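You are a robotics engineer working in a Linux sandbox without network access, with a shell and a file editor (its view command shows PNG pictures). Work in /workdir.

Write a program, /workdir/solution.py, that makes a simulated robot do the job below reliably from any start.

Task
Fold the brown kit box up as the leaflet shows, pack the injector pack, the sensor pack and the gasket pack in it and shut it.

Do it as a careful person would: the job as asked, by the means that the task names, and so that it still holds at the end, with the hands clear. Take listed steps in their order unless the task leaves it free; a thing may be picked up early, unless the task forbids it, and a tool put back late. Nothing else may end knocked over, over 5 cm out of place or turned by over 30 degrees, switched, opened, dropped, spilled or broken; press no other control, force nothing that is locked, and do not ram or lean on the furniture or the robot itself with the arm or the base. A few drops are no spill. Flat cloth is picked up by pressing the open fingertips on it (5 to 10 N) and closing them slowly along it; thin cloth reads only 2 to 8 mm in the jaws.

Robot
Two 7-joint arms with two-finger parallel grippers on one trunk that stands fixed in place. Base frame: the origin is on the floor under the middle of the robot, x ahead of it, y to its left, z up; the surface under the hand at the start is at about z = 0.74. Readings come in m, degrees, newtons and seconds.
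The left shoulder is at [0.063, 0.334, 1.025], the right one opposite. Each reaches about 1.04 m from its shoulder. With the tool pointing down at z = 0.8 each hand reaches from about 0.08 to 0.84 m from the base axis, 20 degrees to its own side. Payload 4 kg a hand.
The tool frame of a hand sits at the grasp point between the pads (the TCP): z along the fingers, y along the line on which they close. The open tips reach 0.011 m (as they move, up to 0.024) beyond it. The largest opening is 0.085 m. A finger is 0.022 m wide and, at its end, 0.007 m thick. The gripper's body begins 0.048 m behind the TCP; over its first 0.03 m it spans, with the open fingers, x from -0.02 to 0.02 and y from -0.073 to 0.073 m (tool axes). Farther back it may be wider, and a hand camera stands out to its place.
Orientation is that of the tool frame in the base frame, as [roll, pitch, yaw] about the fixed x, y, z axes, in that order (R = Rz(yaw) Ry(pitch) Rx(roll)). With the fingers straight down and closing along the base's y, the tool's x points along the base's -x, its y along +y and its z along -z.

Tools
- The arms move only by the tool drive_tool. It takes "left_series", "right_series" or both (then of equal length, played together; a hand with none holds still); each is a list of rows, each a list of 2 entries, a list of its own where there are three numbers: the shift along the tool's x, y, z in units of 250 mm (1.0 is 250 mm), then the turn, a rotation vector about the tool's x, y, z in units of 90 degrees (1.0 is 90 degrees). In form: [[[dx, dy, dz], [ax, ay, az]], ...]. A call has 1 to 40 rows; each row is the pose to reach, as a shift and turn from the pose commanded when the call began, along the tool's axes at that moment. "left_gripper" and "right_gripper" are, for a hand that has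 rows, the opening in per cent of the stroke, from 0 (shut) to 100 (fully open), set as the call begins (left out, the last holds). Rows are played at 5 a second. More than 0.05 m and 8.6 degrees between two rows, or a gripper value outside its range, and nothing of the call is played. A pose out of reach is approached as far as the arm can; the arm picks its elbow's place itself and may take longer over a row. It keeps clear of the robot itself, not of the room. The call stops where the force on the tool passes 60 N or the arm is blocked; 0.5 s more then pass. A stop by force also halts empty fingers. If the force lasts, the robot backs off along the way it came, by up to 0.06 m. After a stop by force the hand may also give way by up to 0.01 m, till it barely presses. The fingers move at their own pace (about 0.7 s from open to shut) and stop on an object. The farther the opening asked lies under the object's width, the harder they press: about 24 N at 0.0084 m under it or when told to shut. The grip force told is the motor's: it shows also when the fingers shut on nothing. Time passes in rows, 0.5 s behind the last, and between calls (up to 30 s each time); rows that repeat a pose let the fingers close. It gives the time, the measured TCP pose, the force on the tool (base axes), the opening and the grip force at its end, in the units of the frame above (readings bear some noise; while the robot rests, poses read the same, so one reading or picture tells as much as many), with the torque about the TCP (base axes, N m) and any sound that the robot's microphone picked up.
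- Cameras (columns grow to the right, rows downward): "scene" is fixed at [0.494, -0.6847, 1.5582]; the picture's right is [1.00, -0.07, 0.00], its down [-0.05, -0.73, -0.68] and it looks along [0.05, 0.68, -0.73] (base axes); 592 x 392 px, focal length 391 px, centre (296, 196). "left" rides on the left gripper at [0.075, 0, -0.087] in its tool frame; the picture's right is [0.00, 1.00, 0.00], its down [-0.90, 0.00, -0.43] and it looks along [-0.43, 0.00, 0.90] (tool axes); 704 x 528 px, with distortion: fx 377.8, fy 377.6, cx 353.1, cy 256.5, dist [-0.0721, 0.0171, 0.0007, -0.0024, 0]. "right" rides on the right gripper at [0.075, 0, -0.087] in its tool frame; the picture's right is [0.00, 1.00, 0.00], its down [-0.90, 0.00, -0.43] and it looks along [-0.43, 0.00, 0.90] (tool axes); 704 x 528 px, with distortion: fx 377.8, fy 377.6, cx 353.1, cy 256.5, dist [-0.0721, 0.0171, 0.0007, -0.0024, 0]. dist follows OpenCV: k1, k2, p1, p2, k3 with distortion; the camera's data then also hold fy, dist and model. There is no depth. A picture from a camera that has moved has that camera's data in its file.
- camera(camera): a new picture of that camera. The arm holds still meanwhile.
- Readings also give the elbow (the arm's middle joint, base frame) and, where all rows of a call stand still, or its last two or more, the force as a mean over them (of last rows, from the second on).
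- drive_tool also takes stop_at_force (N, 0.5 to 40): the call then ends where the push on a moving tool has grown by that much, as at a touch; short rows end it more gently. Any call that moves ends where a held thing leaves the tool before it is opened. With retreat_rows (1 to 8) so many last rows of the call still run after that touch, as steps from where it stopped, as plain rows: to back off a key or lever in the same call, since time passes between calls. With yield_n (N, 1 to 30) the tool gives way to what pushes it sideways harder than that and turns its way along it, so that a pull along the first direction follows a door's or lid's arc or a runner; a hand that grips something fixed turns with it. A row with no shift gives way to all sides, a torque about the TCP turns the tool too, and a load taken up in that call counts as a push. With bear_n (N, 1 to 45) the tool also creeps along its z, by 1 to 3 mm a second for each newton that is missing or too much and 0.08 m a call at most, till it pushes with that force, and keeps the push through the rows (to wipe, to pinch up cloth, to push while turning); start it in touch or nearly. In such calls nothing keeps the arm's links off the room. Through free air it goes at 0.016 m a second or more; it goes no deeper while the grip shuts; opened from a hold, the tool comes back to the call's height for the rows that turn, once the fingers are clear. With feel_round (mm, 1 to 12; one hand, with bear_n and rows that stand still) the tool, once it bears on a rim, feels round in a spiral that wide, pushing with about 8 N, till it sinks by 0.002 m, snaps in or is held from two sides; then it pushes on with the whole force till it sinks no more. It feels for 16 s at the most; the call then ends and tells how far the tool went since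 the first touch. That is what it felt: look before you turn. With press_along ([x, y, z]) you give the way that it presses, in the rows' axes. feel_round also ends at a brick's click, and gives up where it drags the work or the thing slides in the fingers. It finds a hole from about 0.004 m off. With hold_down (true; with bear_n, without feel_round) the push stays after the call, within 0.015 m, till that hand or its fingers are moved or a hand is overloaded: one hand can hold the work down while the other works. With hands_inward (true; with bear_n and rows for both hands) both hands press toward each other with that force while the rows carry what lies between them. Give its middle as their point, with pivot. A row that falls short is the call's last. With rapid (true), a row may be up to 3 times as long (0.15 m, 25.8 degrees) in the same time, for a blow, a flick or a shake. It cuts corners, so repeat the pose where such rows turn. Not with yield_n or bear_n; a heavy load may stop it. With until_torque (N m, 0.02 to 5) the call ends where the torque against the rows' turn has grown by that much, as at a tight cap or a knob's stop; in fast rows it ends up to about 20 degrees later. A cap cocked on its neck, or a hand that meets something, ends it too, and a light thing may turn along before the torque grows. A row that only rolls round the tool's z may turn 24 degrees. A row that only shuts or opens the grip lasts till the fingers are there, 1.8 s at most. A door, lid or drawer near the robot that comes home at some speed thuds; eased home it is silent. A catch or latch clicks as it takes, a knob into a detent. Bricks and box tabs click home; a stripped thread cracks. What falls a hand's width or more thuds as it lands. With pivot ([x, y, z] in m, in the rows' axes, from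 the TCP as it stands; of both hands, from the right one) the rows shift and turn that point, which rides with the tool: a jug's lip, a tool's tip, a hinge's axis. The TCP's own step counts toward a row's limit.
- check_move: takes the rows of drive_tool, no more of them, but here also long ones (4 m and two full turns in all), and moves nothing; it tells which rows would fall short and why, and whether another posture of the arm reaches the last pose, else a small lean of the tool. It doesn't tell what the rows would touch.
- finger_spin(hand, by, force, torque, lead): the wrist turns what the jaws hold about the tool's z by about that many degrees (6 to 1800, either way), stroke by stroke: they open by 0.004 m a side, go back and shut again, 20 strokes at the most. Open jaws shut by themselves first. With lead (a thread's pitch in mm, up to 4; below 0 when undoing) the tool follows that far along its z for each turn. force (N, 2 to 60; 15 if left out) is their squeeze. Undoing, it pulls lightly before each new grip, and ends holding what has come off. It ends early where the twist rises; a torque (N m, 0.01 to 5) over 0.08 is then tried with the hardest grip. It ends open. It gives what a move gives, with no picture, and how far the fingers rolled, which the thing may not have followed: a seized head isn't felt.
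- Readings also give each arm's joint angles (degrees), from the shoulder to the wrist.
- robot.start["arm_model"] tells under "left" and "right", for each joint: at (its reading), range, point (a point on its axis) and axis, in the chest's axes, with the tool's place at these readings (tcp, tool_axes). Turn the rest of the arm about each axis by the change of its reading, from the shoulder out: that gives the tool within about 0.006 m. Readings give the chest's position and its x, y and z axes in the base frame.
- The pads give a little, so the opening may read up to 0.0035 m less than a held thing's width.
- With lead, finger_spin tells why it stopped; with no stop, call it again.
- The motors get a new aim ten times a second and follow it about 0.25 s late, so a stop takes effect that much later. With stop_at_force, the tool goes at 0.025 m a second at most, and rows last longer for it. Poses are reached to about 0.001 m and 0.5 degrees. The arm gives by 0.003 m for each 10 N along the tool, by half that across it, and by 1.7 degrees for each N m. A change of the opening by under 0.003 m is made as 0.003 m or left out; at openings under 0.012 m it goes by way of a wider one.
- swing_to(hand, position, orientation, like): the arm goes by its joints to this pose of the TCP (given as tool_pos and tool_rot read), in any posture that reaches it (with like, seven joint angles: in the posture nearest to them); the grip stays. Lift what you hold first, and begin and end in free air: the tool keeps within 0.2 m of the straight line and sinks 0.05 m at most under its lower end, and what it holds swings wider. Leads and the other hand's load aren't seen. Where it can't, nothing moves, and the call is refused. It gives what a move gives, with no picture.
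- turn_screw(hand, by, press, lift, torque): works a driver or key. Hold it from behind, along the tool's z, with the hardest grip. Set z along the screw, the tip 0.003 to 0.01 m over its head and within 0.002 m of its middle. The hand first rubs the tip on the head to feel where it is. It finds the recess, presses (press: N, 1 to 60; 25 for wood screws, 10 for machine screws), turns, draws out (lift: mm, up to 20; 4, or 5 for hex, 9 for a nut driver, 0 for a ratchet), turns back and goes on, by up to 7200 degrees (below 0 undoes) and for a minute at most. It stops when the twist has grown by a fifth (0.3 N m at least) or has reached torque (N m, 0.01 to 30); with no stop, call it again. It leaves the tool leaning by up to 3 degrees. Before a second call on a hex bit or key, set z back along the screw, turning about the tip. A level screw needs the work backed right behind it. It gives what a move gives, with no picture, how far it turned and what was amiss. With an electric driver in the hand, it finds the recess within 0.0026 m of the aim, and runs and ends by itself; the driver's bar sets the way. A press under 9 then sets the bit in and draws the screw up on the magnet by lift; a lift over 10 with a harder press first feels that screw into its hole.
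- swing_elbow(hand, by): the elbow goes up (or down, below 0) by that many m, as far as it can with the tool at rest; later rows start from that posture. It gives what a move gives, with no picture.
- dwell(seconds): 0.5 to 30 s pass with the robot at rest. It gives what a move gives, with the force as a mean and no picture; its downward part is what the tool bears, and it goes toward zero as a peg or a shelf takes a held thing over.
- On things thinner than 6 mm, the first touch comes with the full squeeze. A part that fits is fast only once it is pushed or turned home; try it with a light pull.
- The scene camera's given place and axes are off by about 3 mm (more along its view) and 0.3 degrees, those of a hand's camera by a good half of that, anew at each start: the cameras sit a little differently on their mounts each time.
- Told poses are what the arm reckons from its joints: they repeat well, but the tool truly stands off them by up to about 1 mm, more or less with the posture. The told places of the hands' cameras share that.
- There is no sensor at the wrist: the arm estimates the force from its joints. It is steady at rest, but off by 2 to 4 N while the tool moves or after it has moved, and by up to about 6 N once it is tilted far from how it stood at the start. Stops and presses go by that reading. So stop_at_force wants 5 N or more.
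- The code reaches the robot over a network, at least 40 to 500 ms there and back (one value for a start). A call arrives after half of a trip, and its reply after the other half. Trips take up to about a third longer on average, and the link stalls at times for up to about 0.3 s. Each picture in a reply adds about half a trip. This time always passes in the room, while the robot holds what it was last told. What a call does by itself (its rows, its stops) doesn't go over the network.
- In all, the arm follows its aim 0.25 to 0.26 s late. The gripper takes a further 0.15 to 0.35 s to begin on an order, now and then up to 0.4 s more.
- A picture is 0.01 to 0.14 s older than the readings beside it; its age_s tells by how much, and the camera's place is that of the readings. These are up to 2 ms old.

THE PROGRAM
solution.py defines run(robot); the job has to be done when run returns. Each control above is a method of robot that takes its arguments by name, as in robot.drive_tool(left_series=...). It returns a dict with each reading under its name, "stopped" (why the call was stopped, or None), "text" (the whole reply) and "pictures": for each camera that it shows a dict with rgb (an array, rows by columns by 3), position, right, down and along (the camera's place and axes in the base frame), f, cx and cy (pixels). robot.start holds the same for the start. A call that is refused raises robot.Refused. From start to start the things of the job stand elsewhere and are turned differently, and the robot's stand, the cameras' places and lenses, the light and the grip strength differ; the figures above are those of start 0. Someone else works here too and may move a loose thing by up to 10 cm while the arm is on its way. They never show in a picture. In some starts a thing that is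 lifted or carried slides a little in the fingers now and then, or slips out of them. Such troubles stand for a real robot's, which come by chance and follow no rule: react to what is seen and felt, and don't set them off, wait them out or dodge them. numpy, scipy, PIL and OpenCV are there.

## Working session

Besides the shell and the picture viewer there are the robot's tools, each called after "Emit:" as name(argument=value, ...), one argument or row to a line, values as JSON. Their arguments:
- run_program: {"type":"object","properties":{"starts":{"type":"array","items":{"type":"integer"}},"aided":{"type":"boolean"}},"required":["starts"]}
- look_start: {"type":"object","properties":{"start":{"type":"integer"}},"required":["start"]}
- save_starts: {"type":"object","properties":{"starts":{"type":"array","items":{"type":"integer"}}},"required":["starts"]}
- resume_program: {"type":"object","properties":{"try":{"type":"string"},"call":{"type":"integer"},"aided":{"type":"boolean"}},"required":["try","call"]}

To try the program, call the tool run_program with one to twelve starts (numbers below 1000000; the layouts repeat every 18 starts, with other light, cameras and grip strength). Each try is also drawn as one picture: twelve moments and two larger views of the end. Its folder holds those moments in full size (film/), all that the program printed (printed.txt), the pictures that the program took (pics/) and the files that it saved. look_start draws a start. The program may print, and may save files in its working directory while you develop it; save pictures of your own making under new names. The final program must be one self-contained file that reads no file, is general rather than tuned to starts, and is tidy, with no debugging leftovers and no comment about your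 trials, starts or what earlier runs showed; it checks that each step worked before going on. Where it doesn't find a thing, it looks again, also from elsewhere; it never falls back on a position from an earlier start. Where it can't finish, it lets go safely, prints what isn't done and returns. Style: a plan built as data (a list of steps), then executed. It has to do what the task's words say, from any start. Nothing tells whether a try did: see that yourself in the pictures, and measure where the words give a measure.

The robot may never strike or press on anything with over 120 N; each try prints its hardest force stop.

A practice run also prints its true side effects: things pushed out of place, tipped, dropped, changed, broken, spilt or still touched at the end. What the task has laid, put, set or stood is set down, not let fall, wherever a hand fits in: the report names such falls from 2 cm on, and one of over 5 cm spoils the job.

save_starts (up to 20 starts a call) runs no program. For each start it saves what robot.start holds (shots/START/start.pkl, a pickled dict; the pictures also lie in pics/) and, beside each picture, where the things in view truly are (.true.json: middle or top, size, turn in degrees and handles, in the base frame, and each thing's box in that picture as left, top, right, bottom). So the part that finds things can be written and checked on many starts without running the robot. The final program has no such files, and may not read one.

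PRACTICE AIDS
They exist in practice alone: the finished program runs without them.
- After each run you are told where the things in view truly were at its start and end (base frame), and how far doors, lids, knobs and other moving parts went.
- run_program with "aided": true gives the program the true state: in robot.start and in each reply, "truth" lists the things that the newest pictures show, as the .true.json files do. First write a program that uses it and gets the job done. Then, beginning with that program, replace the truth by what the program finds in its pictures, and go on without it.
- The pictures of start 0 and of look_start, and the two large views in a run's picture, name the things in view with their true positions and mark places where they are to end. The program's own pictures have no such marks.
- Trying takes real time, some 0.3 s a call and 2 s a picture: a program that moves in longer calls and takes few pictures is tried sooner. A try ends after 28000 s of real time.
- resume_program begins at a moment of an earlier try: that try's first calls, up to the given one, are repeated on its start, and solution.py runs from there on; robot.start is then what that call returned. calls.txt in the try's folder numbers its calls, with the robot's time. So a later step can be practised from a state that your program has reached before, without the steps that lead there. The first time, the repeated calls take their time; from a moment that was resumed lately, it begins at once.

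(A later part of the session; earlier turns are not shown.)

```bash
cd /workdir && sed -n 900,1283p solution.py
```

```text
        """Raises the front wall with one finger, rolls the inner wall over the ears with the other and presses its tabs home."""
        arms, front = self.arms, min(self.state['front wall'] - 3, 78)

        def astride(height, gap, off=0.0, lean=0.0, wall=90):
            """The hand over the front wall, with the outer fingertip at this height of the wall's outer face."""
            return (self.box @ shift(0, 86.5, CARD / 2) @ turn('x', wall - 90)
                    @ hand_at(0, CARD / 2 + off, height - CARD / 2, side=lean, gap=gap, point=(0, -gap / 2)))

        spot = (10, -45, 0, -18, -90)
        pin = [self.pin(spot, -7)]
        self.go({'right': self.pin(spot, 12), 'left': astride(80, 46, 7, 15, front)},
                {'right': [self.pin(spot, 2), self.pin(spot, -4)] + pin, 'left': [astride(44, 46, 7, 15, front)]},
                {'left': 46, 'right': 0})
        arms.move({'left': [astride(44, 46, np.interp(a, (front, front + 12), (7, -1)), 15, a) for a in np.linspace(front, 90, 8)]
                   + [astride(37, 46, 0, 12), astride(31, 46, 0, 8)]})
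        arms.move({'left': [astride(z, 32, 0, 6) for z in (31, 30, 26, 22)], 'right': pin}, {'left': 32})
        arms.move({'left': [astride(z, 24, 0, 2) for z in (22, 21, 17, 14)], 'right': pin}, {'left': 24})
        arms.move({'left': [astride(12, 22, 0, -2), astride(10, 22, 0, -4)], 'right': pin})
        arms.move({'left': [astride(10, 22, 0, -4)] * 3, 'right': pin}, {'left': 0})
        for lean in (6, -4) * 6:
            if arms.gap('left') < 10.5:
                break
            arms.move({'left': [astride(12, arms.gap('left'), 2, lean)] * 3, 'right': pin})
        arms.move({'left': [astride(12, 9)] * 2, 'right': pin})
        arms.wait(2)
        arms.move({'left': [astride(12, 9)] * 4 + [astride(70, 9)], 'right': self.unpin('right', 6, 120)}, {'left': 24})
        for u, low in ((0, 42), (-50, 40), (50, 40)):   # on the wall's top, until both tabs have clicked
            top = [self.box @ hand_at(u, 83.4, z, spin=90) for z in (70, 54, 50, 46, 46, low, low, low, 50, 60, 90)]
            self.go({'left': top[0]}, {'left': top[1:]}, {'left': 0})
            if arms.clicks >= 2:
                break
        self.state.update({'front wall': 90.0, 'wall top': 90.0, 'inner wall': 90.0})

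    def lock_front(self):
        """From here on the front wall, the sides and the front ears hold one another square."""
        names = ['front wall', 'far side', 'near side', 'far front ear', 'near front ear']
        self.state.update(dict.fromkeys(names, 90.0))
        self.locked.update(names)

    def raise_back(self, lever=118, angle=93):
        """Folds the back wall upright. Lifting by the near wing, and not by the far end, leaves the lid's crease stiff."""
        arms, spot, first = self.arms, (0, -35, 0, 15, 90), max(0.0, self.state['back wall'] - 12)

        def finger(a, inward=6.5):
            return (self.box @ shift(-142.3 + inward, -86.5 - lever * cos(a), lever * sin(a))
                    @ hand_at(0, 0, 0, -25, 24 + a / 5.5, point=(PAD, 0)) @ shift(z=18))

        self.go({'left': self.pin(spot, 12), 'right': finger(first, -25)}, {'left': [self.pin(spot, z) for z in (2, -5, -10)]},
                dict.fromkeys(HANDS, 0))
        arms.move({'right': [finger(first, -8), finger(first, 0)] + [finger(a) for a in np.linspace(first, angle, 24)]})
        arms.wait(2)
        arms.move({'right': [finger(a) for a in np.linspace(angle, 34, 10)] + [finger(34, -25), shift(z=100) @ finger(34, -25)],
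                   'left': self.unpin('left', 11, 130)})
        self.state['back wall'] = 32.0

    def on_lid(self, back, lid, lever, off=0.0):
        """The right fingertips on the outside of the lid, this far from the lid's own crease."""
        a = back + lid
        v = 86.5 + 53.2 * cos(back) + lever * cos(a) + (CARD / 2 + off) * sin(a)
        z = CARD / 2 + 53.2 * sin(back) + lever * sin(a) - (CARD / 2 + off) * cos(a)
        lean = np.interp(a, (10, 30, 55, 70, 90), (35, 47, 60, 48, 35))
        return self.box @ turn('z', -90) @ hand_at(v, 0, z, lean, point=(-PAD, 0))

    def on_wall(self, sign, off, z, gap=0):
        """Fingertips against the outside of the front (1) or back (-1) wall."""
        return self.box @ turn('z', 90 * sign) @ hand_at(87.8 + off, 0, z, 30, gap=gap, point=(-PAD, 0))

    def on_corner(self, rise, flap, ahead=0.0, above=0.0):
        """The open left hand astride the tuck flap's crease, with the lid this many degrees above level: one
        fingertip on the lid, the other on the flap."""
        gap, lever = 40, 27
        out, down = lever * cos(flap) + CARD / 2 * sin(flap), lever * sin(flap) - CARD / 2 * cos(flap)
        lean = np.degrees(np.arcsin((down + CARD / 2) / gap))
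        return (self.box @ shift(0, -86.5, 54.5) @ turn('x', rise)
                @ hand_at(0, 163.3 + out + ahead, above - down, side=lean, gap=gap, point=(0, -gap / 2)))

    def lift_back(self):
        """The right hand pushes the back wall upright by the lid. A lid that lies low is scooped up first, and the
        fingers slide in toward the back wall once there is room for the hand, so that the lid's own crease does not give."""
        lid, back, bent = self.on_lid, self.state['back wall'], self.state['lid']
        if back + bent < 62:
            low = np.clip(back - 14, 5.5, 40)
            way = ([lid(low + a, 0, lever) for a, lever in ((0, 235), (0, 170), (3.5, 167), (6.5, 160))]
                   + [lid(a, 0, 148) for a in np.linspace(low + 10, 55, 6)]
                   + [lid(a, 0, lever) for a, lever in ((57, 125), (58, 100), (59, 75), (61, 55))])
            back, bent = 63, 0
        else:
            way = [shift(*self.box[:3, 1] * -max(45, 25 + 163 * cos(back + bent))) @ lid(back, bent, 35)]
        self.go({'right': way[0]}, gaps={'right': 0})
        self.arms.move({'right': way + [lid(a, bent, 35) for a in np.linspace(back, 90, int((90 - back) / 7) + 2)]})

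    def shut(self, rise=27, tuck=106):
        """Lowers the lid with the wings inside the box, bends the flap in behind the front wall and presses the lid home."""
        arms, lid, wall, corner = self.arms, self.on_lid, self.on_wall, self.on_corner
        rest = self.state['flap']
        self.go({'left': wall(1, 10, 40, 60)}, {'left': [wall(1, 0.5, 40, 60)]}, {'left': 60})
        self.lift_back()
        arms.move({'right': [lid(90, a, 35) for a in np.linspace(self.state['lid'], 90 - rise, 12)]})
        arms.firm({'right': lid(90, 90 - rise, 35)}, 1)
        arms.move({'left': [wall(1, 45, 40), shift(z=110) @ wall(1, 45, 40), corner(rise, rest, 25, 45),
                            corner(rise, rest, 0, 20), corner(rise - 2, rest)]}, {'left': 40})
        arms.move({'right': [lid(90, 90 - rise, 35, 12), wall(-1, 30, 80), wall(-1, 30, 42), wall(-1, 2, 42)]})
        shares = np.linspace(0, 1, 7)
        arms.move({'left': [corner(rise - 3, rest + t * (tuck - rest), -3 * t) for t in shares],
                   'right': [wall(-1, 2 - 6 * t, 42) for t in shares]})
        arms.move({'left': [corner(a, tuck, -3) for a in np.linspace(rise - 3, 12.5, 6)]})
        arms.move({'left': [corner(12.5, tuck, ahead) for ahead in (3, 9, 15, 20)],
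                   'right': [wall(-1, off, 42) for off in (-3, -2, -1, -0.5)]})
        arms.move({'left': [corner(a, tuck, 20) for a in np.linspace(12.5, -0.4, 8)]})
        arms.wait(3)
        arms.move({'left': [corner(0, tuck, 24, 4), corner(0, tuck, 40, 80)], 'right': [wall(-1, 10, 42), wall(-1, 20, 130)]})
        self.state.update({'back wall': 88.0, 'lid': 92.0, 'flap': 87.0})
        arms.wait(5)

    # ------------------------------------------------------------ the packs

    def in_the_way(self, x, y):
        """Whether a pack at this place is where the box is worked on, or close to the blank as it lies."""
        by_the_blank = 'front wall' not in self.locked and (abs(self.in_box(flat(x, y, 0)) - (0, -75)) < (205, 325)).all()
        return by_the_blank or (x < self.edge + 335 and -345 < y < 410)

    def by_the_box(self, name):
        u, v = self.in_box(self.packs[name])
        return 'front wall' in self.locked and abs(u) < 170 and -110 < v < 150

    def hand_for(self, name):
        return 'left' if self.packs[name][1, 3] > self.state['y'] - 120 else 'right'

    def grasp_for(self, hand, name):
        """The grasp on a pack: across its width, or by its faces if it lies on its side. The hand leans only for reach."""
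        frame, size = self.packs[name], np.array(PACKS[name].size)
        across = 1 if abs(frame[2, 1]) < 0.7 else 2
        y = frame[:3, across]
        x = np.cross(y, (0, 0, 1)) / np.linalg.norm(y[:2])
        sign = np.sign(x @ (frame[:3, 3] - SHOULDER * [1, SIDE[hand], 1]))
        level = shift(*frame[:3, 3])
        level[:3, :3] = np.column_stack([sign * x, sign * y, np.cross(x, y)])
        frame = min((frame @ turn('x', a) @ turn('z', b) for a in (0, 180) for b in (0, 180)), key=lambda f: apart(f, level)[1])
        top = 1 / max(abs(level[:3, 2] @ frame[:3, :3]) * 2 / size)
        leans = [(lean, side) for lean in range(0, 46, 5) for side in range(-24, 25, 4)]
        for lean, side in sorted(leans, key=lambda pair: pair[0] + 3 * abs(pair[1])):
            depth = max(7 - top, top - 17) + PAD * sin(lean)
            pose, square = (level @ hand_at(0, 0, depth, -lean, s, gap=size[across]) for s in (side, 0))
            if reaches(hand, shift(z=50) @ pose):
                return Grasp(hand, frame, pose, level[:3, 2], size[across], np.linalg.inv(frame) @ square)
        raise Failed(f'the {name} is out of reach')

    def inspect(self, name):
        """Takes a close look at a pack, from a second place too if it may have tumbled. Returns the grasp on it."""
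        arms, seen = self.arms, name in self.packs
        for away in (0, 0, 40, 70, 20):
            if not seen and not self.seek(name):
                break
            hand, before = self.hand_for(name), self.packs[name]
            aside = hand_at(self.edge + 150, 380 * SIDE[OTHER[hand]], TABLE + 280)
            hover = within_reach(hand, shift(0, away * SIDE[hand], 100) @ self.grasp_for(hand, name).pose)
            arms.travel({hand: hover, OTHER[hand]: within_reach(OTHER[hand], aside)}, 260, gaps={hand: 85})
            self.views = [arms.view(hand)]
            seen = self.note_packs([name])
            if seen and np.linalg.norm((before - self.packs[name])[:2, 3]) < 30:
                if name in self.upset:
                    arms.move({hand: [within_reach(hand, shift(0, 70 * SIDE[hand], 20) @ hover)]})
                    self.packs[name] = find_tumbled(self.views + [arms.view(hand)], self.edge, PACKS[name], self.packs[name])
                return self.grasp_for(hand, name)
        raise Failed(f'the {name} was not found')

    def pick(self, name, square=False):
        """Takes a pack by its middle. If it is to be held square under an upright hand, it may have to be set aside first."""
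        arms = self.arms

        def still_there():
            return attempt > 2 or apart(frame, find_held(arms.view(hand), PACKS[name], frame))[0] < 13

        for attempt in range(6):
            grasp = hand, frame, pose, up, width, held = self.inspect(name)
            if square and held[2, 2] > -0.999:
                self.set_aside(name)
                continue
            opening, above = (width + 9, 50) if self.by_the_box(name) else (width + 26, 25)
            arms.move({hand: [shift(*up * z) @ pose for z in (65, above)]}, {hand: opening})
            if still_there() and arms.tried({hand: [pose]}, stop_at_force=GENTLE):
                arms.move({hand: [pose] * 3}, {hand: width - 6})
                self.load = grasp
                if self.holding() and still_there():
                    return grasp
                self.load = None
                arms.move({hand: [pose] * 3}, {hand: opening})
            arms.move({hand: [shift(*up * 65) @ pose]})
            self.upset.add(name)
        raise Failed(f'the {name} could not be taken')

    def holding(self):
        return self.load and abs(self.arms.gap(self.load.hand) - self.load.width + 1) < 3

    def bear(self, name, way):
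        """Carries the held pack along the way."""
        del self.packs[name]
        self.upset.add(name)
        self.arms.move({self.load.hand: [shift(z=12) @ self.load.pose] + way}, step=30, holding=True)
        if not self.holding():
            raise Failed(f'the {name} slipped out')

    def set_down(self, name, way, pose, room):
        """Lowers the held pack to the pose and lets it go. With no pose, or with something in its place, it is taken back."""
        arms, hand = self.arms, self.load.hand
        if pose is not None:
            arms.tried({hand: [shift(z=way[-1][2, 3] - pose[2, 3]) @ pose, pose]}, holding=True, stop_at_force=GENTLE)
        if pose is None or arms.pose(hand)[2, 3] - pose[2, 3] > 14:
            if self.holding():
                arms.move({hand: way[::-1]}, step=30, holding=True)
            raise Failed(f'the {name} did not get to its place')
        pose = arms.aim[hand]
        clear = pose @ shift(z=-25)
        arms.move({hand: [pose] * 3 + [clear, within_reach(hand, shift(z=55) @ clear)]}, {hand: self.load.width + room})
        self.load = None

    def set_aside(self, name):
        """Lays a pack flat on the nearest bare place that is out of the way and easy to reach."""
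        pack = PACKS[name]
        spots = [(x, y) for x in np.arange(self.edge + 85, 720, 25) for y in (*range(440, 620, 20), *range(-380, -560, -20))]
        for _ in self.overviews():
            self.note_packs([name])
            bare = [s for s in spots if s[1] * SIDE[self.hand_for(name)] > 0 and not self.in_the_way(*s)
                    and any(view.bare(*s, 68) for view in self.views)]
            if bare:
                break
        else:
            raise Failed(f'there is no room for the {name}')
        hand, frame, start, _, _, held = self.pick(name)
        lean = apart(hand_at(0, 0, 0), held)[1]
        tool = between(hand_at(0, 0, 0), held, 46 / max(lean, 46))   # a steep pack tips over the rest of the way
        corners = block(pack, tool @ np.linalg.inv(held))[0]
        tool = shift(*-corners.mean(0)[:2], -corners[:, 2].min()) @ tool
        places = [(*s, yaw) for s in bare for yaw in (0, np.copysign(90, heading(start))) if s[1] * SIDE[hand] > 0
                  and all(reaches(hand, flat(*s, yaw) @ shift(z=z) @ tool) for z in (0, 36 + lean))]
        if not places:
            raise Failed(f'there is no room for the {name}')
        x, y, yaw = min(places, key=lambda p: (abs(p[2]), apart(flat(*p), start)[0]))
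        pose = flat(x, y, yaw) @ tool
        high = 70 if self.by_the_box(name) else 36
        way = [shift(z=high) @ start, shift(z=high) @ between(start, pose, 0.5), shift(z=36) @ pose]
        self.bear(name, way)
        self.set_down(name, way, pose, 20 if lean < 46 else 6)
        self.packs[name] = lying(pack, x, y, yaw)
        if lean < 46:
            self.upset.discard(name)

    def pack(self, name):
        """Carries a pack low round the lid and end first over a wall, and sets it down in the box."""
        if name not in self.packs:
            self.seek(name)
        if self.packed(name):
            return
        pack, (u, v) = PACKS[name], PACKS[name].spot
        hand, _, start, _, _, held = self.pick(name, square=True)
        base = self.box @ shift(z=pack.size[2] / 2)
        place = base @ shift(u, v, CARD)
        if hand == 'left':
            outside, inside = (base @ shift(u, y) @ turn('z', 90) @ held for y in (170, 25))
        else:
            outside, inside = base @ shift(154, -30) @ turn('x', 20) @ held, place @ held
        wide = SIDE[hand] * max(SIDE[hand] * start[1, 3], SIDE[hand] * outside[1, 3])
        round_the_box = [(36, start), *((38, shift(y=wide - p[1, 3]) @ p) for p in (start, outside)),
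                         (38, outside), (72, outside), (66, inside)]
        way = [shift(z=z) @ p for z, p in ([(66, start)] if self.by_the_box(name) else round_the_box) + [(64, place @ held)]]
        self.bear(name, way)
        view = self.arms.view(hand)
        expected = self.arms.aim[hand] @ np.linalg.inv(held)
        slid = np.linalg.inv(find_held(view, pack, expected)) @ expected
        off = apart(slid, np.eye(4))
        pose = place @ held
        if np.greater(off, (25, 25)).any():   # slid far in the fingers: it is gripped anew or, in the end, lowered by feel
            pose = pose if self.attempt > 2 else None
        elif np.greater(off, (5, 8)).any():
            pose = place @ shift(y=-slid[1, 3]) @ slid @ held
        self.set_down(name, way, pose, 7)
        self.upset.discard(name)

    # ------------------------------------------------------------ running the plan

    def let_go(self):
        """Sets down a pack that is still held, frees both hands from whatever they touch and lifts them clear."""
        arms = self.arms
        if self.holding():
            hand = self.load.hand
            arms.tried({hand: [shift(z=TABLE + 20 - arms.aim[hand][2, 3]) @ arms.aim[hand]]}, stop_at_force=GENTLE)
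        self.load = None
        gaps = {h: min(85, arms.gap(h) + 16) if arms.gap(h) > 1.5 else 0 for h in HANDS}
        arms.tried({h: [arms.aim[h]] * 3 for h in HANDS}, gaps)
        for hand in HANDS:
            if arms.aim[hand][2, 3] < TABLE + 240:
                arms.tried({hand: [within_reach(hand, arms.aim[hand] @ shift(z=-70))]}, step=15)
        for hand in HANDS:
            arms.lift(hand, 260)

    def lacking(self, step):
        """What is not yet as the step should leave it."""
        return [name for name, window in step.wanted.items()
                if not (self.packed(name) if name in PACKS else window[0] <= self.state[name] <= window[1])]

    def carry_out(self, step):
        """Does a step, checks it in new pictures and repeats it where it has not worked."""
        self.extra, acted, lost, creases = 0.0, False, False, [*step.wanted, *step.moves]
        for attempt in range(6):
            self.attempt = attempt
            try:
                if lost:
                    self.look(creases)
                if not acted:
                    if step.station:
                        self.bring(*step.station)
                    step.action(self, **step.how)
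                    acted = True
                    if step.wanted:
                        self.look(creases)
                lacking = self.lacking(step)
                if not lacking:
                    return
                print(f'{step.title}: not yet right: {", ".join(lacking)}')
                short = [step.wanted[name][0] + 3 - self.state[name] for name in lacking if name in HINGES]
                self.extra += np.clip(max(short, default=0) / 0.6, 0, 12)
                acted = lost = False
            except Failed as failure:
                print(f'{step.title}: {failure}')
                self.let_go()
                lost = True
        raise Failed(step.title)


# ---------------------------------------------------------------- the plan

# station: where the box has to lie: its middle's distance from the table's edge, and its y at a near and at a far table.
# wanted: the range that each crease has to rest in afterwards, or a pack that has to lie in the box.
# how: the arguments of the action. moves: other creases that the step disturbs.
Step = namedtuple('Step', 'title action station wanted how moves', defaults=(None, {}, {}, ()))
FAR_STATION, NEAR_STATION, FRONT_STATION = (48, 120, 120), (128, 120, 70), (55, 115, 80)
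WING_STATION, FLAP_STATION, PACK_STATION = (120, 120, 90), (55, 40, 80), (130, 70, 25)

PLAN = [
    Step('find the things', Job.survey),
    Step('look at the blank', Job.look),
    Step('true the cameras', Job.calibrate),
    Step('fold the far side up', Job.fold, FAR_STATION, {'far side': (82, 97)},
         dict(panel='far side', hand='left', hinge=(101.5, 35), outward=0, length=53, angle=149, most=154, pin=(0, -45),
              lean=(20, 22), side=30, spin=0, seesaw=True, firm=3, hold=5), ('far front ear', 'far back ear')),
    Step('fold the near side up', Job.fold, NEAR_STATION, {'near side': (82, 97)},
         dict(panel='near side', hand='right', hinge=(-101.5, -30), outward=180, length=53, angle=151, most=156,
              pin=(-20, 45, 10, 30), press=11, firm=3, hold=5), ('near front ear', 'near back ear')),
    Step('turn two ears in', Job.turn_ears, NEAR_STATION, {'near front ear': (76, 100), 'far back ear': (76, 104)},
         dict(left='near front ear', right='far back ear')),
    Step('turn the other ears in', Job.turn_ears, NEAR_STATION, {'far front ear': (76, 100), 'near back ear': (76, 104)},
         dict(left='far front ear', right='near back ear')),
    Step('fold the front wall up', Job.fold, FRONT_STATION, {'front wall': (36, 80)},
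         dict(panel='front wall', hand='left', hinge=(0, 86.5), outward=90, length=51.7, angle=225, most=225,
              pin=(10, -20, 0, -18, -90), lean=(40, 0), depth=(14, 14), spin=-90, across=-50, beyond=22,
              links=((53.1, 90), (6.2, 97)), back=150)),
    Step('roll the inner wall in', Job.roll_front, None, {'front wall': (84, 96)}),
    Step('take the front as locked', Job.lock_front),
    Step('fold the back wall up', Job.raise_back, WING_STATION, {'lid slope': (24, 120)}, moves=('back wall', 'lid')),
    Step('fold the far wing in', Job.fold, FAR_STATION, {'far wing': (87, 108)},
         dict(panel='far wing', hand='right', hinge=(96.5, -245), outward=0, length=45.8, angle=166, most=174, pin=(0, -180),
              lean=(20, 8), depth=(17, 8), side=-30, spin=0, seesaw=True)),
    Step('fold the near wing in', Job.fold, WING_STATION, {'near wing': (87, 108)},
         dict(panel='near wing', hand='left', hinge=(-96.5, -220), outward=180, length=45.8, angle=170, most=176,
              pin=(10, -270, 10, -30), press=11, lean=(22, 8), depth=(17, 8))),
    Step('fold the tuck flap in', Job.fold, FLAP_STATION, {'flap': (44, 78)},
         dict(panel='flap', hand='right', hinge=(0, -303), outward=-90, length=47, angle=108, most=135, pin=(10, -185, 0, 20, 90),
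              lean=(40, 25), depth=(14, 11), spin=90, across=60, beyond=19)),
    *[Step(f'pack the {name}', Job.pack, PACK_STATION, {name: None}, dict(name=name)) for name in PACKS],
    Step('shut the lid', Job.shut, PACK_STATION, {'back wall': (78, 98), 'lid slope': (174, 186)}, moves=('lid',)),
]


def run(robot):
    job = Job(robot)
    for number, step in enumerate(PLAN):
        try:
            job.carry_out(step)
        except (Failed, robot.Refused) as failure:
            job.let_go()
            print(f'Stopped ({failure}). Not done:', '; '.join(s.title for s in PLAN[number:]))
            return
    print('The box is folded, packed and shut.')
```

Emit:
run_program(
  starts=[303,313,321],
  aided=false,
)

```text
start 303: the program ran to its end; ended at 730 s after 312 calls; force stops 0; side effects: none; picture: runs/072_start303/film.png
truly, at the start (base frame, m): brown kit box middle [0.594, -0.007, 0.741], turned 170.0 degrees; injector pack middle [0.678, 0.3, 0.753], turned 11.0 degrees; brown kit box inside top [0.593, -0.009, 0.743], turned 170.0 degrees; sensor pack middle [0.579, 0.276, 0.753], turned 84.0 degrees; gasket pack middle [0.762, -0.393, 0.75], turned 130.0 degrees; brown kit box lid middle [0.554, -0.225, 0.741], turned to 0.0 degrees (shut 90.0, open 0.0); brown kit box right lid wing middle [0.437, -0.207, 0.741], turned to 0.0 degrees (shut 90.0, open 0.0); brown kit box right front ear middle [0.488, 0.127, 0.741], turned to -0.0 degrees (shut 90.0, open 0.0); brown kit box lid flap middle [0.535, -0.326, 0.741], turned to 0.0 degrees (shut 90.0, open 0.0); brown kit box back wall middle [0.573, -0.118, 0.741], turned to -0.0 degrees (shut 90.0, open 0.0); brown kit box right back ear middle [0.447, -0.095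, 0.741], turned to 0.0 degrees (shut 90.0, open 0.0); brown kit box inner wall middle [0.625, 0.163, 0.741], turned to -0.0 degrees (shut 90.0, open 0.0); brown kit box wall top middle [0.62, 0.134, 0.741], turned to -0.0 degrees (shut 90.0, open 0.0); brown kit box left lid wing middle [0.669, -0.249, 0.741], turned to 0.0 degrees (shut 90.0, open 0.0); brown kit box front wall middle [0.614, 0.104, 0.741], turned to -0.0 degrees (shut 90.0, open 0.0); brown kit box left back ear middle [0.699, -0.141, 0.741], turned to 0.0 degrees (shut 90.0, open 0.0)
truly, at the end (base frame, m): brown kit box middle [0.582, 0.032, 0.741], turned 180.0 degrees; brown kit box wall top middle [0.582, 0.115, 0.795], turned to 86.3 degrees (shut 90.0, open 0.0); brown kit box back wall middle [0.581, -0.056, 0.768], turned to 87.7 degrees (shut 90.0, open 0.0); brown kit box left back ear middle [0.654, -0.052, 0.768], turned to 89.5 degrees (shut 90.0, open 0.0); brown kit box lid flap middle [0.582, 0.107, 0.771], turned to 86.9 degrees (shut 90.0, open 0.0); brown kit box front wall middle [0.582, 0.118, 0.768], turned to 89.5 degrees (shut 90.0, open 0.0); brown kit box inner wall middle [0.582, 0.111, 0.769], turned to 92.9 degrees (shut 90.0, open 0.0); brown kit box lid middle [0.582, 0.024, 0.794], turned to 92.9 degrees (shut 90.0, open 0.0); brown kit box left front ear middle [0.655, 0.115, 0.768], turned to 89.6 degrees (shut 90.0, open 0.0); brown kit box left lid wing middle [0.677, 0.027, 0.773], turned to 94.3 degrees (shut 90.0, open 0.0); brown kit box left side middle [0.684, 0.031, 0.768], turned to 89.4 degrees (shut 90.0, open 0.0); brown kit box right lid wing middle [0.487, 0.028, 0.773], turned to 95.9 degrees (shut 90.0, open 0.0); brown kit box right side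 middle [0.48, 0.032, 0.768], turned to 89.4 degrees (shut 90.0, open 0.0); kit box leaflet middle [0.953, 0.0, 0.873], turned -81.0 degrees
truly, parts that move: brown kit box lid turns from 90 (shut) to 0 (open) degrees: 0 at the start, -2.2 to 92.9 on the way, 92.9 at the end; brown kit box right lid wing turns from 90 (shut) to 0 (open) degrees: 0 at the start, 0 to 167.4 on the way, 95.9 at the end; brown kit box right front ear turns from 90 (shut) to 0 (open) degrees: -0 at the start, -32 to 151.6 on the way, 89.6 at the end; brown kit box lid flap turns from 90 (shut) to 0 (open) degrees: 0 at the start, 0 to 109 on the way, 86.9 at the end; brown kit box back wall turns from 90 (shut) to 0 (open) degrees: -0 at the start, -0.4 to 90.5 on the way, 87.7 at the end; brown kit box right back ear turns from 90 (shut) to 0 (open) degrees: 0 at the start, -31.9 to 151.5 on the way, 89.5 at the end; brown kit box inner wall turns from 90 (shut) to 0 (open) degrees: -0 at the start, -0 to 108.9 on the way, 92.9 at the end; brown kit box wall top turns from 90 (shut) to 0 (open) degrees: -0 at the start, -0 to 98.5 on the way, 86.3 at the end
pack the gasket pack: stopped in row 8 (right hand): the held thing left the tool; the commanded pose is now the measured one
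The box is folded, packed and shut.

start 313: the program ran to its end; ended at 623 s after 279 calls; force stops 0; side effects: none; picture: runs/072_start313/film.png
truly, at the start (base frame, m): brown kit box middle [0.652, 0.139, 0.741], turned 155.0 degrees; injector pack middle [0.673, 0.398, 0.753], turned 2.0 degrees; brown kit box inside top [0.651, 0.137, 0.743], turned 155.0 degrees; sensor pack middle [0.688, 0.514, 0.753], turned 125.0 degrees; gasket pack middle [0.678, -0.451, 0.75], turned -79.0 degrees; brown kit box right lid wing middle [0.451, -0.016, 0.741], turned to 0.0 degrees (shut 90.0, open 0.0); brown kit box lid middle [0.559, -0.062, 0.741], turned to 0.0 degrees (shut 90.0, open 0.0); brown kit box lid flap middle [0.515, -0.156, 0.741], turned to 0.0 degrees (shut 90.0, open 0.0); brown kit box right back ear middle [0.488, 0.091, 0.741], turned to 0.0 degrees (shut 90.0, open 0.0); brown kit box back wall middle [0.604, 0.036, 0.741], turned to -0.0 degrees (shut 90.0, open 0.0); brown kit box right side middle [0.535, 0.193, 0.741], turned to 0.0 degrees (shut 90.0, open 0.0); brown kit box right front ear middle [0.583, 0.295, 0.741], turned to -0.0 degrees (shut 90.0, open 0.0); brown kit box left lid wing middle [0.664, -0.114, 0.741], turned to 0.0 degrees (shut 90.0, open 0.0); brown kit box left back ear middle [0.721, -0.017, 0.741], turned to 0.0 degrees (shut 90.0, open 0.0); brown kit box front wall middle [0.699, 0.242, 0.741], turned to -0.0 degrees (shut 90.0, open 0.0); brown kit box wall top middle [0.712, 0.269, 0.741], turned to -0.0 degrees (shut 90.0, open 0.0)
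truly, at the end (base frame, m): brown kit box middle [0.584, 0.03, 0.741], turned -180.0 degrees; brown kit box wall top middle [0.584, 0.114, 0.795], turned to 87.2 degrees (shut 90.0, open 0.0); brown kit box back wall middle [0.584, -0.058, 0.768], turned to 87.7 degrees (shut 90.0, open 0.0); brown kit box left back ear middle [0.657, -0.053, 0.768], turned to 89.5 degrees (shut 90.0, open 0.0); brown kit box lid flap middle [0.584, 0.105, 0.771], turned to 86.9 degrees (shut 90.0, open 0.0); brown kit box front wall middle [0.584, 0.117, 0.768], turned to 89.5 degrees (shut 90.0, open 0.0); brown kit box inner wall middle [0.584, 0.11, 0.769], turned to 92.0 degrees (shut 90.0, open 0.0); brown kit box lid middle [0.584, 0.023, 0.794], turned to 92.9 degrees (shut 90.0, open 0.0); brown kit box left front ear middle [0.656, 0.114, 0.768], turned to 89.6 degrees (shut 90.0, open 0.0); brown kit box left lid wing middle [0.68, 0.027, 0.773], turned to 94.2 degrees (shut 90.0, open 0.0); brown kit box left side middle [0.686, 0.03, 0.768], turned to 89.4 degrees (shut 90.0, open 0.0); brown kit box right side middle [0.483, 0.03, 0.768], turned to 89.9 degrees (shut 90.0, open 0.0); kit box leaflet middle [0.96, 0.171, 0.873], turned -73.0 degrees
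truly, parts that move: brown kit box right lid wing turns from 90 (shut) to 0 (open) degrees: 0 at the start, 0 to 167.4 on the way, 95.3 at the end; brown kit box lid turns from 90 (shut) to 0 (open) degrees: 0 at the start, -2.1 to 92.9 on the way, 92.9 at the end; brown kit box lid flap turns from 90 (shut) to 0 (open) degrees: 0 at the start, 0 to 104.1 on the way, 86.9 at the end; brown kit box right back ear turns from 90 (shut) to 0 (open) degrees: 0 at the start, -57.3 to 151.4 on the way, 89.5 at the end; brown kit box back wall turns from 90 (shut) to 0 (open) degrees: -0 at the start, -0.4 to 90.5 on the way, 87.7 at the end; brown kit box right side turns from 90 (shut) to 0 (open) degrees: 0 at the start, 0 to 154.5 on the way, 89.9 at the end; brown kit box right front ear turns from 90 (shut) to 0 (open) degrees: -0 at the start, -57.4 to 152 on the way, 89.6 at the end; brown kit box left lid wing turns from 90 (shut) to 0 (open) degrees: 0 at the start, 0 to 165.5 on the way, 94.2 at the end
The box is folded, packed and shut.

start 321: the program ran to its end; ended at 717 s after 288 calls; force stops 0; side effects: none; picture: runs/072_start321/film.png
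truly, at the start (base frame, m): brown kit box middle [0.594, -0.007, 0.741], turned 170.0 degrees; injector pack middle [0.678, 0.3, 0.753], turned 11.0 degrees; brown kit box inside top [0.593, -0.009, 0.743], turned 170.0 degrees; sensor pack middle [0.579, 0.276, 0.753], turned 84.0 degrees; gasket pack middle [0.762, -0.393, 0.75], turned 130.0 degrees; brown kit box right back ear middle [0.447, -0.095, 0.741], turned to 0.0 degrees (shut 90.0, open 0.0); brown kit box right lid wing middle [0.437, -0.207, 0.741], turned to 0.0 degrees (shut 90.0, open 0.0); brown kit box right front ear middle [0.488, 0.127, 0.741], turned to -0.0 degrees (shut 90.0, open 0.0); brown kit box back wall middle [0.573, -0.118, 0.741], turned to -0.0 degrees (shut 90.0, open 0.0); brown kit box right side middle [0.468, 0.016, 0.741], turned to 0.0 degrees (shut 90.0, open 0.0); brown kit box lid middle [0.554, -0.225, 0.741], turned to 0.0 degrees (shut 90.0, open 0.0); brown kit box wall top middle [0.62, 0.134, 0.741], turned to -0.0 degrees (shut 90.0, open 0.0); brown kit box front wall middle [0.614, 0.104, 0.741], turned to -0.0 degrees (shut 90.0, open 0.0); brown kit box inner wall middle [0.625, 0.163, 0.741], turned to -0.0 degrees (shut 90.0, open 0.0); brown kit box lid flap middle [0.535, -0.326, 0.741], turned to 0.0 degrees (shut 90.0, open 0.0); brown kit box left back ear middle [0.699, -0.141, 0.741], turned to 0.0 degrees (shut 90.0, open 0.0)
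truly, at the end (base frame, m): brown kit box middle [0.581, 0.029, 0.741], turned 180.0 degrees; brown kit box wall top middle [0.581, 0.112, 0.795], turned to 86.2 degrees (shut 90.0, open 0.0); brown kit box back wall middle [0.581, -0.059, 0.768], turned to 88.5 degrees (shut 90.0, open 0.0); brown kit box left back ear middle [0.654, -0.055, 0.768], turned to 89.5 degrees (shut 90.0, open 0.0); brown kit box front wall middle [0.581, 0.115, 0.768], turned to 89.5 degrees (shut 90.0, open 0.0); brown kit box inner wall middle [0.581, 0.108, 0.769], turned to 93.0 degrees (shut 90.0, open 0.0); brown kit box lid flap middle [0.581, 0.104, 0.77], turned to 87.4 degrees (shut 90.0, open 0.0); brown kit box left front ear middle [0.654, 0.112, 0.768], turned to 89.6 degrees (shut 90.0, open 0.0); brown kit box lid middle [0.581, 0.022, 0.793], turned to 92.5 degrees (shut 90.0, open 0.0); brown kit box left lid wing middle [0.677, 0.025, 0.772], turned to 93.7 degrees (shut 90.0, open 0.0); brown kit box left side middle [0.683, 0.029, 0.768], turned to 89.4 degrees (shut 90.0, open 0.0); brown kit box right lid wing middle [0.486, 0.025, 0.772], turned to 95.6 degrees (shut 90.0, open 0.0); brown kit box right side middle [0.48, 0.029, 0.768], turned to 89.4 degrees (shut 90.0, open 0.0); kit box leaflet middle [0.953, 0.0, 0.873], turned -81.0 degrees
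truly, parts that move: brown kit box right back ear turns from 90 (shut) to 0 (open) degrees: 0 at the start, -19.9 to 152 on the way, 89.5 at the end; brown kit box right lid wing turns from 90 (shut) to 0 (open) degrees: 0 at the start, 0 to 166.1 on the way, 95.6 at the end; brown kit box right front ear turns from 90 (shut) to 0 (open) degrees: -0 at the start, -20 to 151.6 on the way, 89.6 at the end; brown kit box back wall turns from 90 (shut) to 0 (open) degrees: -0 at the start, -0.5 to 90.5 on the way, 88.5 at the end; brown kit box right side turns from 90 (shut) to 0 (open) degrees: 0 at the start, 0 to 143.4 on the way, 89.4 at the end; brown kit box lid turns from 90 (shut) to 0 (open) degrees: 0 at the start, -2.2 to 92.5 on the way, 92.5 at the end; brown kit box wall top turns from 90 (shut) to 0 (open) degrees: -0 at the start, -0 to 98.5 on the way, 86.2 at the end; brown kit box front wall turns from 90 (shut) to 0 (open) degrees: -0 at the start, -0 to 90.6 on the way, 89.5 at the end
The box is folded, packed and shut.
```

```bash
cd /workdir && cp solution.py keep/final_072.py && ls runs/072_start303 runs/072_start313 runs/072_start321 && cat runs/072_start303/printed.txt && grep -n "held thing" runs/072_start303/calls.txt | head
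```

```text
runs/072_start303:
calls.txt
film
film.png
pics
printed.txt
solution.py

runs/072_start313:
calls.txt
film
film.png
pics
printed.txt
solution.py

runs/072_start321:
calls.txt
film
film.png
pics
printed.txt
solution.py
pack the gasket pack: stopped in row 8 (right hand): the held thing left the tool; the commanded pose is now the measured one
The box is folded, packed and shut.
```

View /workdir/runs/072_start303/film.png

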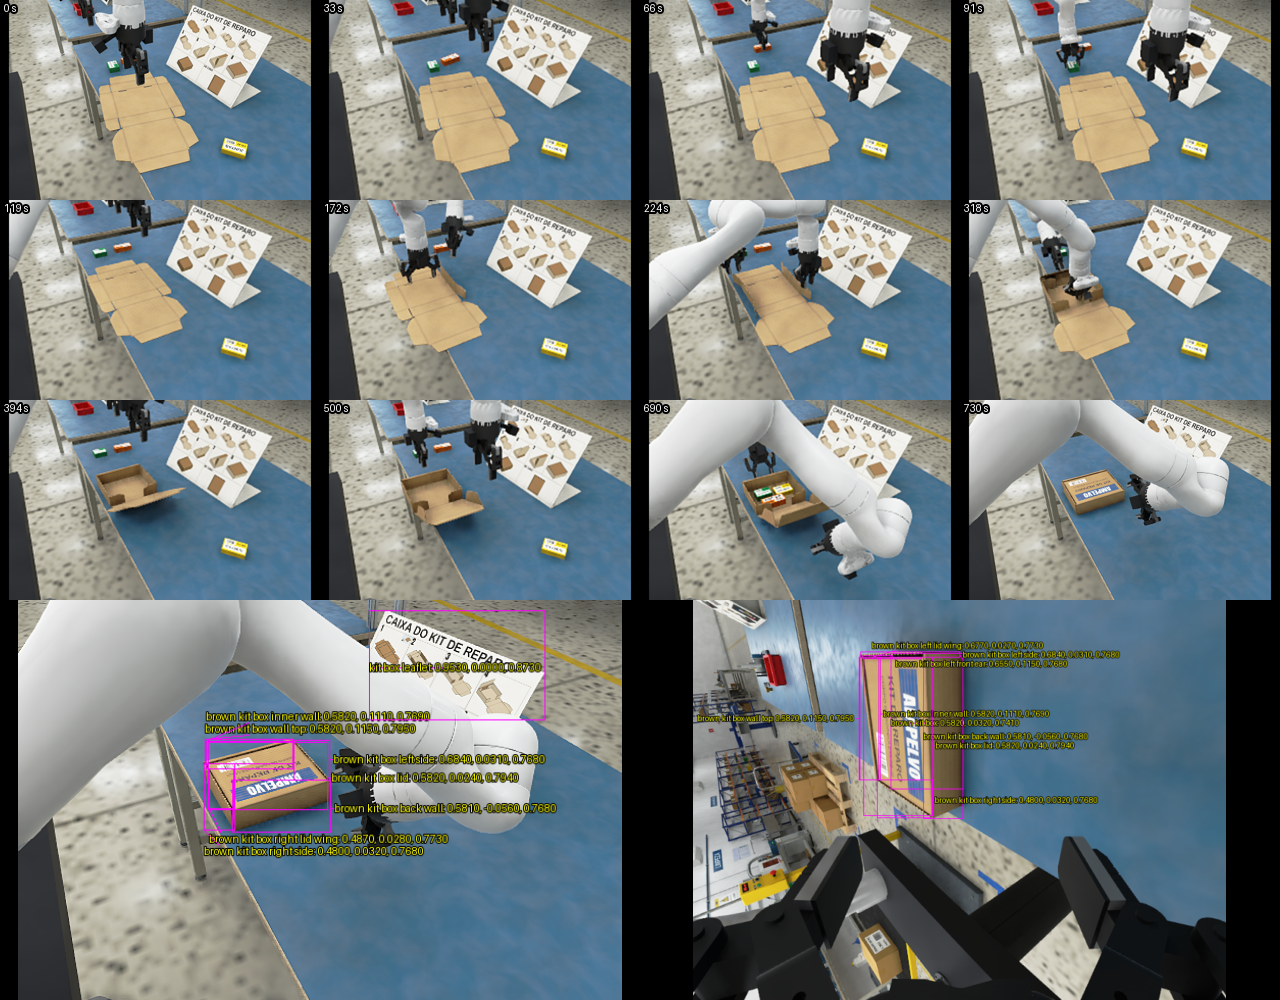

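Emit:
run_program(
  starts=[306,307,308,309,310,311,312,314,315,316],
  aided=false,
)

```text
start 306: the program ran to its end; ended at 621 s after 290 calls; force stops 0; side effects: none; picture: runs/073_start306/film.png
truly, at the start (base frame, m): brown kit box middle [0.599, 0.087, 0.741], turned 169.0 degrees; injector pack middle [0.742, 0.354, 0.753], turned 3.0 degrees; brown kit box inside top [0.599, 0.085, 0.743], turned 169.0 degrees; sensor pack middle [0.564, 0.456, 0.753], turned 111.0 degrees; gasket pack middle [0.533, -0.337, 0.75], turned -41.0 degrees; brown kit box lid middle [0.558, -0.131, 0.741], turned to 0.0 degrees (shut 90.0, open 0.0); brown kit box back wall middle [0.578, -0.025, 0.741], turned to -0.0 degrees (shut 90.0, open 0.0); brown kit box right lid wing middle [0.442, -0.112, 0.741], turned to 0.0 degrees (shut 90.0, open 0.0); brown kit box lid flap middle [0.539, -0.232, 0.741], turned to 0.0 degrees (shut 90.0, open 0.0); brown kit box right back ear middle [0.453, 0.0, 0.741], turned to 0.0 degrees (shut 90.0, open 0.0); brown kit box left lid wing middle [0.673, -0.156, 0.741], turned to 0.0 degrees (shut 90.0, open 0.0); brown kit box left back ear middle [0.704, -0.048, 0.741], turned to 0.0 degrees (shut 90.0, open 0.0); brown kit box right front ear middle [0.495, 0.221, 0.741], turned to -0.0 degrees (shut 90.0, open 0.0); brown kit box right side middle [0.474, 0.111, 0.741], turned to 0.0 degrees (shut 90.0, open 0.0); brown kit box inner wall middle [0.632, 0.256, 0.741], turned to -0.0 degrees (shut 90.0, open 0.0); brown kit box wall top middle [0.626, 0.227, 0.741], turned to -0.0 degrees (shut 90.0, open 0.0)
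truly, at the end (base frame, m): brown kit box middle [0.534, 0.044, 0.741], turned -180.0 degrees; brown kit box wall top middle [0.534, 0.128, 0.795], turned to 86.3 degrees (shut 90.0, open 0.0); brown kit box back wall middle [0.535, -0.043, 0.768], turned to 87.6 degrees (shut 90.0, open 0.0); brown kit box left back ear middle [0.607, -0.039, 0.768], turned to 89.5 degrees (shut 90.0, open 0.0); brown kit box lid flap middle [0.534, 0.119, 0.772], turned to 87.3 degrees (shut 90.0, open 0.0); brown kit box front wall middle [0.534, 0.131, 0.768], turned to 89.5 degrees (shut 90.0, open 0.0); brown kit box inner wall middle [0.534, 0.124, 0.769], turned to 92.9 degrees (shut 90.0, open 0.0); brown kit box lid middle [0.534, 0.037, 0.794], turned to 92.4 degrees (shut 90.0, open 0.0); brown kit box left front ear middle [0.606, 0.128, 0.768], turned to 89.6 degrees (shut 90.0, open 0.0); brown kit box left lid wing middle [0.63, 0.041, 0.774], turned to 93.8 degrees (shut 90.0, open 0.0); brown kit box left side middle [0.636, 0.045, 0.768], turned to 89.3 degrees (shut 90.0, open 0.0); brown kit box right lid wing middle [0.44, 0.04, 0.774], turned to 96.8 degrees (shut 90.0, open 0.0); brown kit box right side middle [0.433, 0.044, 0.768], turned to 89.3 degrees (shut 90.0, open 0.0); kit box leaflet middle [0.908, 0.022, 0.873], turned -78.0 degrees
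truly, parts that move: brown kit box lid turns from 90 (shut) to 0 (open) degrees: 0 at the start, -2 to 92.4 on the way, 92.4 at the end; brown kit box back wall turns from 90 (shut) to 0 (open) degrees: -0 at the start, -0.1 to 90.5 on the way, 87.6 at the end; brown kit box right lid wing turns from 90 (shut) to 0 (open) degrees: 0 at the start, 0 to 169.4 on the way, 96.8 at the end; brown kit box lid flap turns from 90 (shut) to 0 (open) degrees: 0 at the start, 0 to 107.9 on the way, 87.3 at the end; brown kit box right back ear turns from 90 (shut) to 0 (open) degrees: 0 at the start, -41.9 to 150.8 on the way, 89.5 at the end; brown kit box left lid wing turns from 90 (shut) to 0 (open) degrees: 0 at the start, 0 to 164.4 on the way, 93.8 at the end; brown kit box left back ear turns from 90 (shut) to 0 (open) degrees: 0 at the start, -45.7 to 152.5 on the way, 89.5 at the end; brown kit box right front ear turns from 90 (shut) to 0 (open) degrees: -0 at the start, -41.9 to 150.7 on the way, 89.6 at the end
The box is folded, packed and shut.

start 307: the program ran to its end; ended at 605 s after 264 calls; force stops 0; side effects: none; picture: runs/073_start307/film.png
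truly, at the start (base frame, m): brown kit box middle [0.553, 0.173, 0.741], turned 179.0 degrees; injector pack middle [0.643, 0.427, 0.753], turned 21.0 degrees; brown kit box inside top [0.553, 0.172, 0.743], turned 179.0 degrees; sensor pack middle [0.45, 0.482, 0.753], turned 43.0 degrees; gasket pack middle [0.441, -0.297, 0.75], turned -51.0 degrees; brown kit box right lid wing middle [0.433, -0.05, 0.741], turned to 0.0 degrees (shut 90.0, open 0.0); brown kit box right back ear middle [0.424, 0.062, 0.741], turned to 0.0 degrees (shut 90.0, open 0.0); brown kit box inner wall middle [0.555, 0.346, 0.741], turned to -0.0 degrees (shut 90.0, open 0.0); brown kit box wall top middle [0.555, 0.316, 0.741], turned to -0.0 degrees (shut 90.0, open 0.0); brown kit box right front ear middle [0.427, 0.287, 0.741], turned to -0.0 degrees (shut 90.0, open 0.0); brown kit box front wall middle [0.555, 0.287, 0.741], turned to -0.0 degrees (shut 90.0, open 0.0); brown kit box lid middle [0.551, -0.048, 0.741], turned to 0.0 degrees (shut 90.0, open 0.0); brown kit box back wall middle [0.552, 0.06, 0.741], turned to -0.0 degrees (shut 90.0, open 0.0); brown kit box right side middle [0.425, 0.175, 0.741], turned to 0.0 degrees (shut 90.0, open 0.0); brown kit box lid flap middle [0.549, -0.151, 0.741], turned to 0.0 degrees (shut 90.0, open 0.0); brown kit box left front ear middle [0.683, 0.284, 0.741], turned to -0.0 degrees (shut 90.0, open 0.0)
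truly, at the end (base frame, m): brown kit box middle [0.484, 0.062, 0.741], turned 180.0 degrees; brown kit box wall top middle [0.484, 0.146, 0.795], turned to 86.6 degrees (shut 90.0, open 0.0); brown kit box back wall middle [0.483, -0.026, 0.768], turned to 87.6 degrees (shut 90.0, open 0.0); brown kit box left back ear middle [0.556, -0.022, 0.768], turned to 89.5 degrees (shut 90.0, open 0.0); brown kit box lid flap middle [0.484, 0.137, 0.771], turned to 87.1 degrees (shut 90.0, open 0.0); brown kit box front wall middle [0.484, 0.149, 0.768], turned to 89.5 degrees (shut 90.0, open 0.0); brown kit box inner wall middle [0.484, 0.142, 0.769], turned to 92.6 degrees (shut 90.0, open 0.0); brown kit box lid middle [0.484, 0.055, 0.794], turned to 92.7 degrees (shut 90.0, open 0.0); brown kit box left front ear middle [0.557, 0.145, 0.768], turned to 89.6 degrees (shut 90.0, open 0.0); brown kit box left lid wing middle [0.579, 0.058, 0.773], turned to 94.3 degrees (shut 90.0, open 0.0); brown kit box left side middle [0.586, 0.062, 0.768], turned to 89.3 degrees (shut 90.0, open 0.0); brown kit box right lid wing middle [0.389, 0.059, 0.773], turned to 96.1 degrees (shut 90.0, open 0.0); brown kit box right side middle [0.382, 0.063, 0.768], turned to 89.8 degrees (shut 90.0, open 0.0)
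truly, parts that move: brown kit box right lid wing turns from 90 (shut) to 0 (open) degrees: 0 at the start, 0 to 168.6 on the way, 96.1 at the end; brown kit box right back ear turns from 90 (shut) to 0 (open) degrees: 0 at the start, -55.9 to 151.4 on the way, 89.5 at the end; brown kit box inner wall turns from 90 (shut) to 0 (open) degrees: -0 at the start, -0 to 110.1 on the way, 92.6 at the end; brown kit box wall top turns from 90 (shut) to 0 (open) degrees: -0 at the start, -0 to 98.4 on the way, 86.6 at the end; brown kit box right front ear turns from 90 (shut) to 0 (open) degrees: -0 at the start, -56 to 152.2 on the way, 89.6 at the end; brown kit box front wall turns from 90 (shut) to 0 (open) degrees: -0 at the start, -0 to 90.5 on the way, 89.5 at the end; brown kit box lid turns from 90 (shut) to 0 (open) degrees: 0 at the start, -2 to 92.7 on the way, 92.7 at the end; brown kit box back wall turns from 90 (shut) to 0 (open) degrees: -0 at the start, -0.1 to 90.5 on the way, 87.6 at the end
The box is folded, packed and shut.

start 308: the program ran to its end; ended at 613 s after 285 calls; force stops 0; side effects: none; picture: runs/073_start308/film.png
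truly, at the start (base frame, m): brown kit box middle [0.482, -0.012, 0.741], turned 172.0 degrees; injector pack middle [0.635, 0.38, 0.753], turned -179.0 degrees; brown kit box inside top [0.482, -0.014, 0.743], turned 172.0 degrees; sensor pack middle [0.482, 0.262, 0.753], turned -149.0 degrees; gasket pack middle [0.682, -0.446, 0.75], turned -115.0 degrees; brown kit box back wall middle [0.468, -0.124, 0.741], turned to -0.0 degrees (shut 90.0, open 0.0); brown kit box left back ear middle [0.595, -0.14, 0.741], turned to 0.0 degrees (shut 90.0, open 0.0); brown kit box lid middle [0.453, -0.231, 0.741], turned to 0.0 degrees (shut 90.0, open 0.0); brown kit box left lid wing middle [0.569, -0.25, 0.741], turned to 0.0 degrees (shut 90.0, open 0.0); brown kit box left side middle [0.61, -0.029, 0.741], turned to 0.0 degrees (shut 90.0, open 0.0); brown kit box inner wall middle [0.505, 0.159, 0.741], turned to -0.0 degrees (shut 90.0, open 0.0); brown kit box right back ear middle [0.341, -0.107, 0.741], turned to 0.0 degrees (shut 90.0, open 0.0); brown kit box wall top middle [0.501, 0.13, 0.741], turned to -0.0 degrees (shut 90.0, open 0.0); brown kit box right lid wing middle [0.336, -0.219, 0.741], turned to 0.0 degrees (shut 90.0, open 0.0); brown kit box lid flap middle [0.44, -0.334, 0.741], turned to 0.0 degrees (shut 90.0, open 0.0); brown kit box front wall middle [0.497, 0.1, 0.741], turned to -0.0 degrees (shut 90.0, open 0.0)
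truly, at the end (base frame, m): brown kit box middle [0.482, 0.065, 0.741], turned -180.0 degrees; brown kit box wall top middle [0.481, 0.148, 0.795], turned to 88.7 degrees (shut 90.0, open 0.0); brown kit box back wall middle [0.482, -0.023, 0.768], turned to 87.7 degrees (shut 90.0, open 0.0); brown kit box lid flap middle [0.481, 0.14, 0.77], turned to 86.6 degrees (shut 90.0, open 0.0); brown kit box front wall middle [0.481, 0.151, 0.768], turned to 89.5 degrees (shut 90.0, open 0.0); brown kit box inner wall middle [0.481, 0.144, 0.769], turned to 90.5 degrees (shut 90.0, open 0.0); brown kit box left back ear middle [0.554, -0.019, 0.768], turned to 89.5 degrees (shut 90.0, open 0.0); brown kit box lid middle [0.482, 0.058, 0.793], turned to 93.2 degrees (shut 90.0, open 0.0); brown kit box left front ear middle [0.554, 0.148, 0.768], turned to 89.6 degrees (shut 90.0, open 0.0); brown kit box left lid wing middle [0.577, 0.061, 0.773], turned to 93.6 degrees (shut 90.0, open 0.0); brown kit box left side middle [0.583, 0.065, 0.768], turned to 89.9 degrees (shut 90.0, open 0.0); brown kit box right lid wing middle [0.387, 0.06, 0.773], turned to 97.0 degrees (shut 90.0, open 0.0); brown kit box right side middle [0.38, 0.064, 0.768], turned to 89.9 degrees (shut 90.0, open 0.0); kit box leaflet middle [0.846, 0.066, 0.873], turned -95.0 degrees
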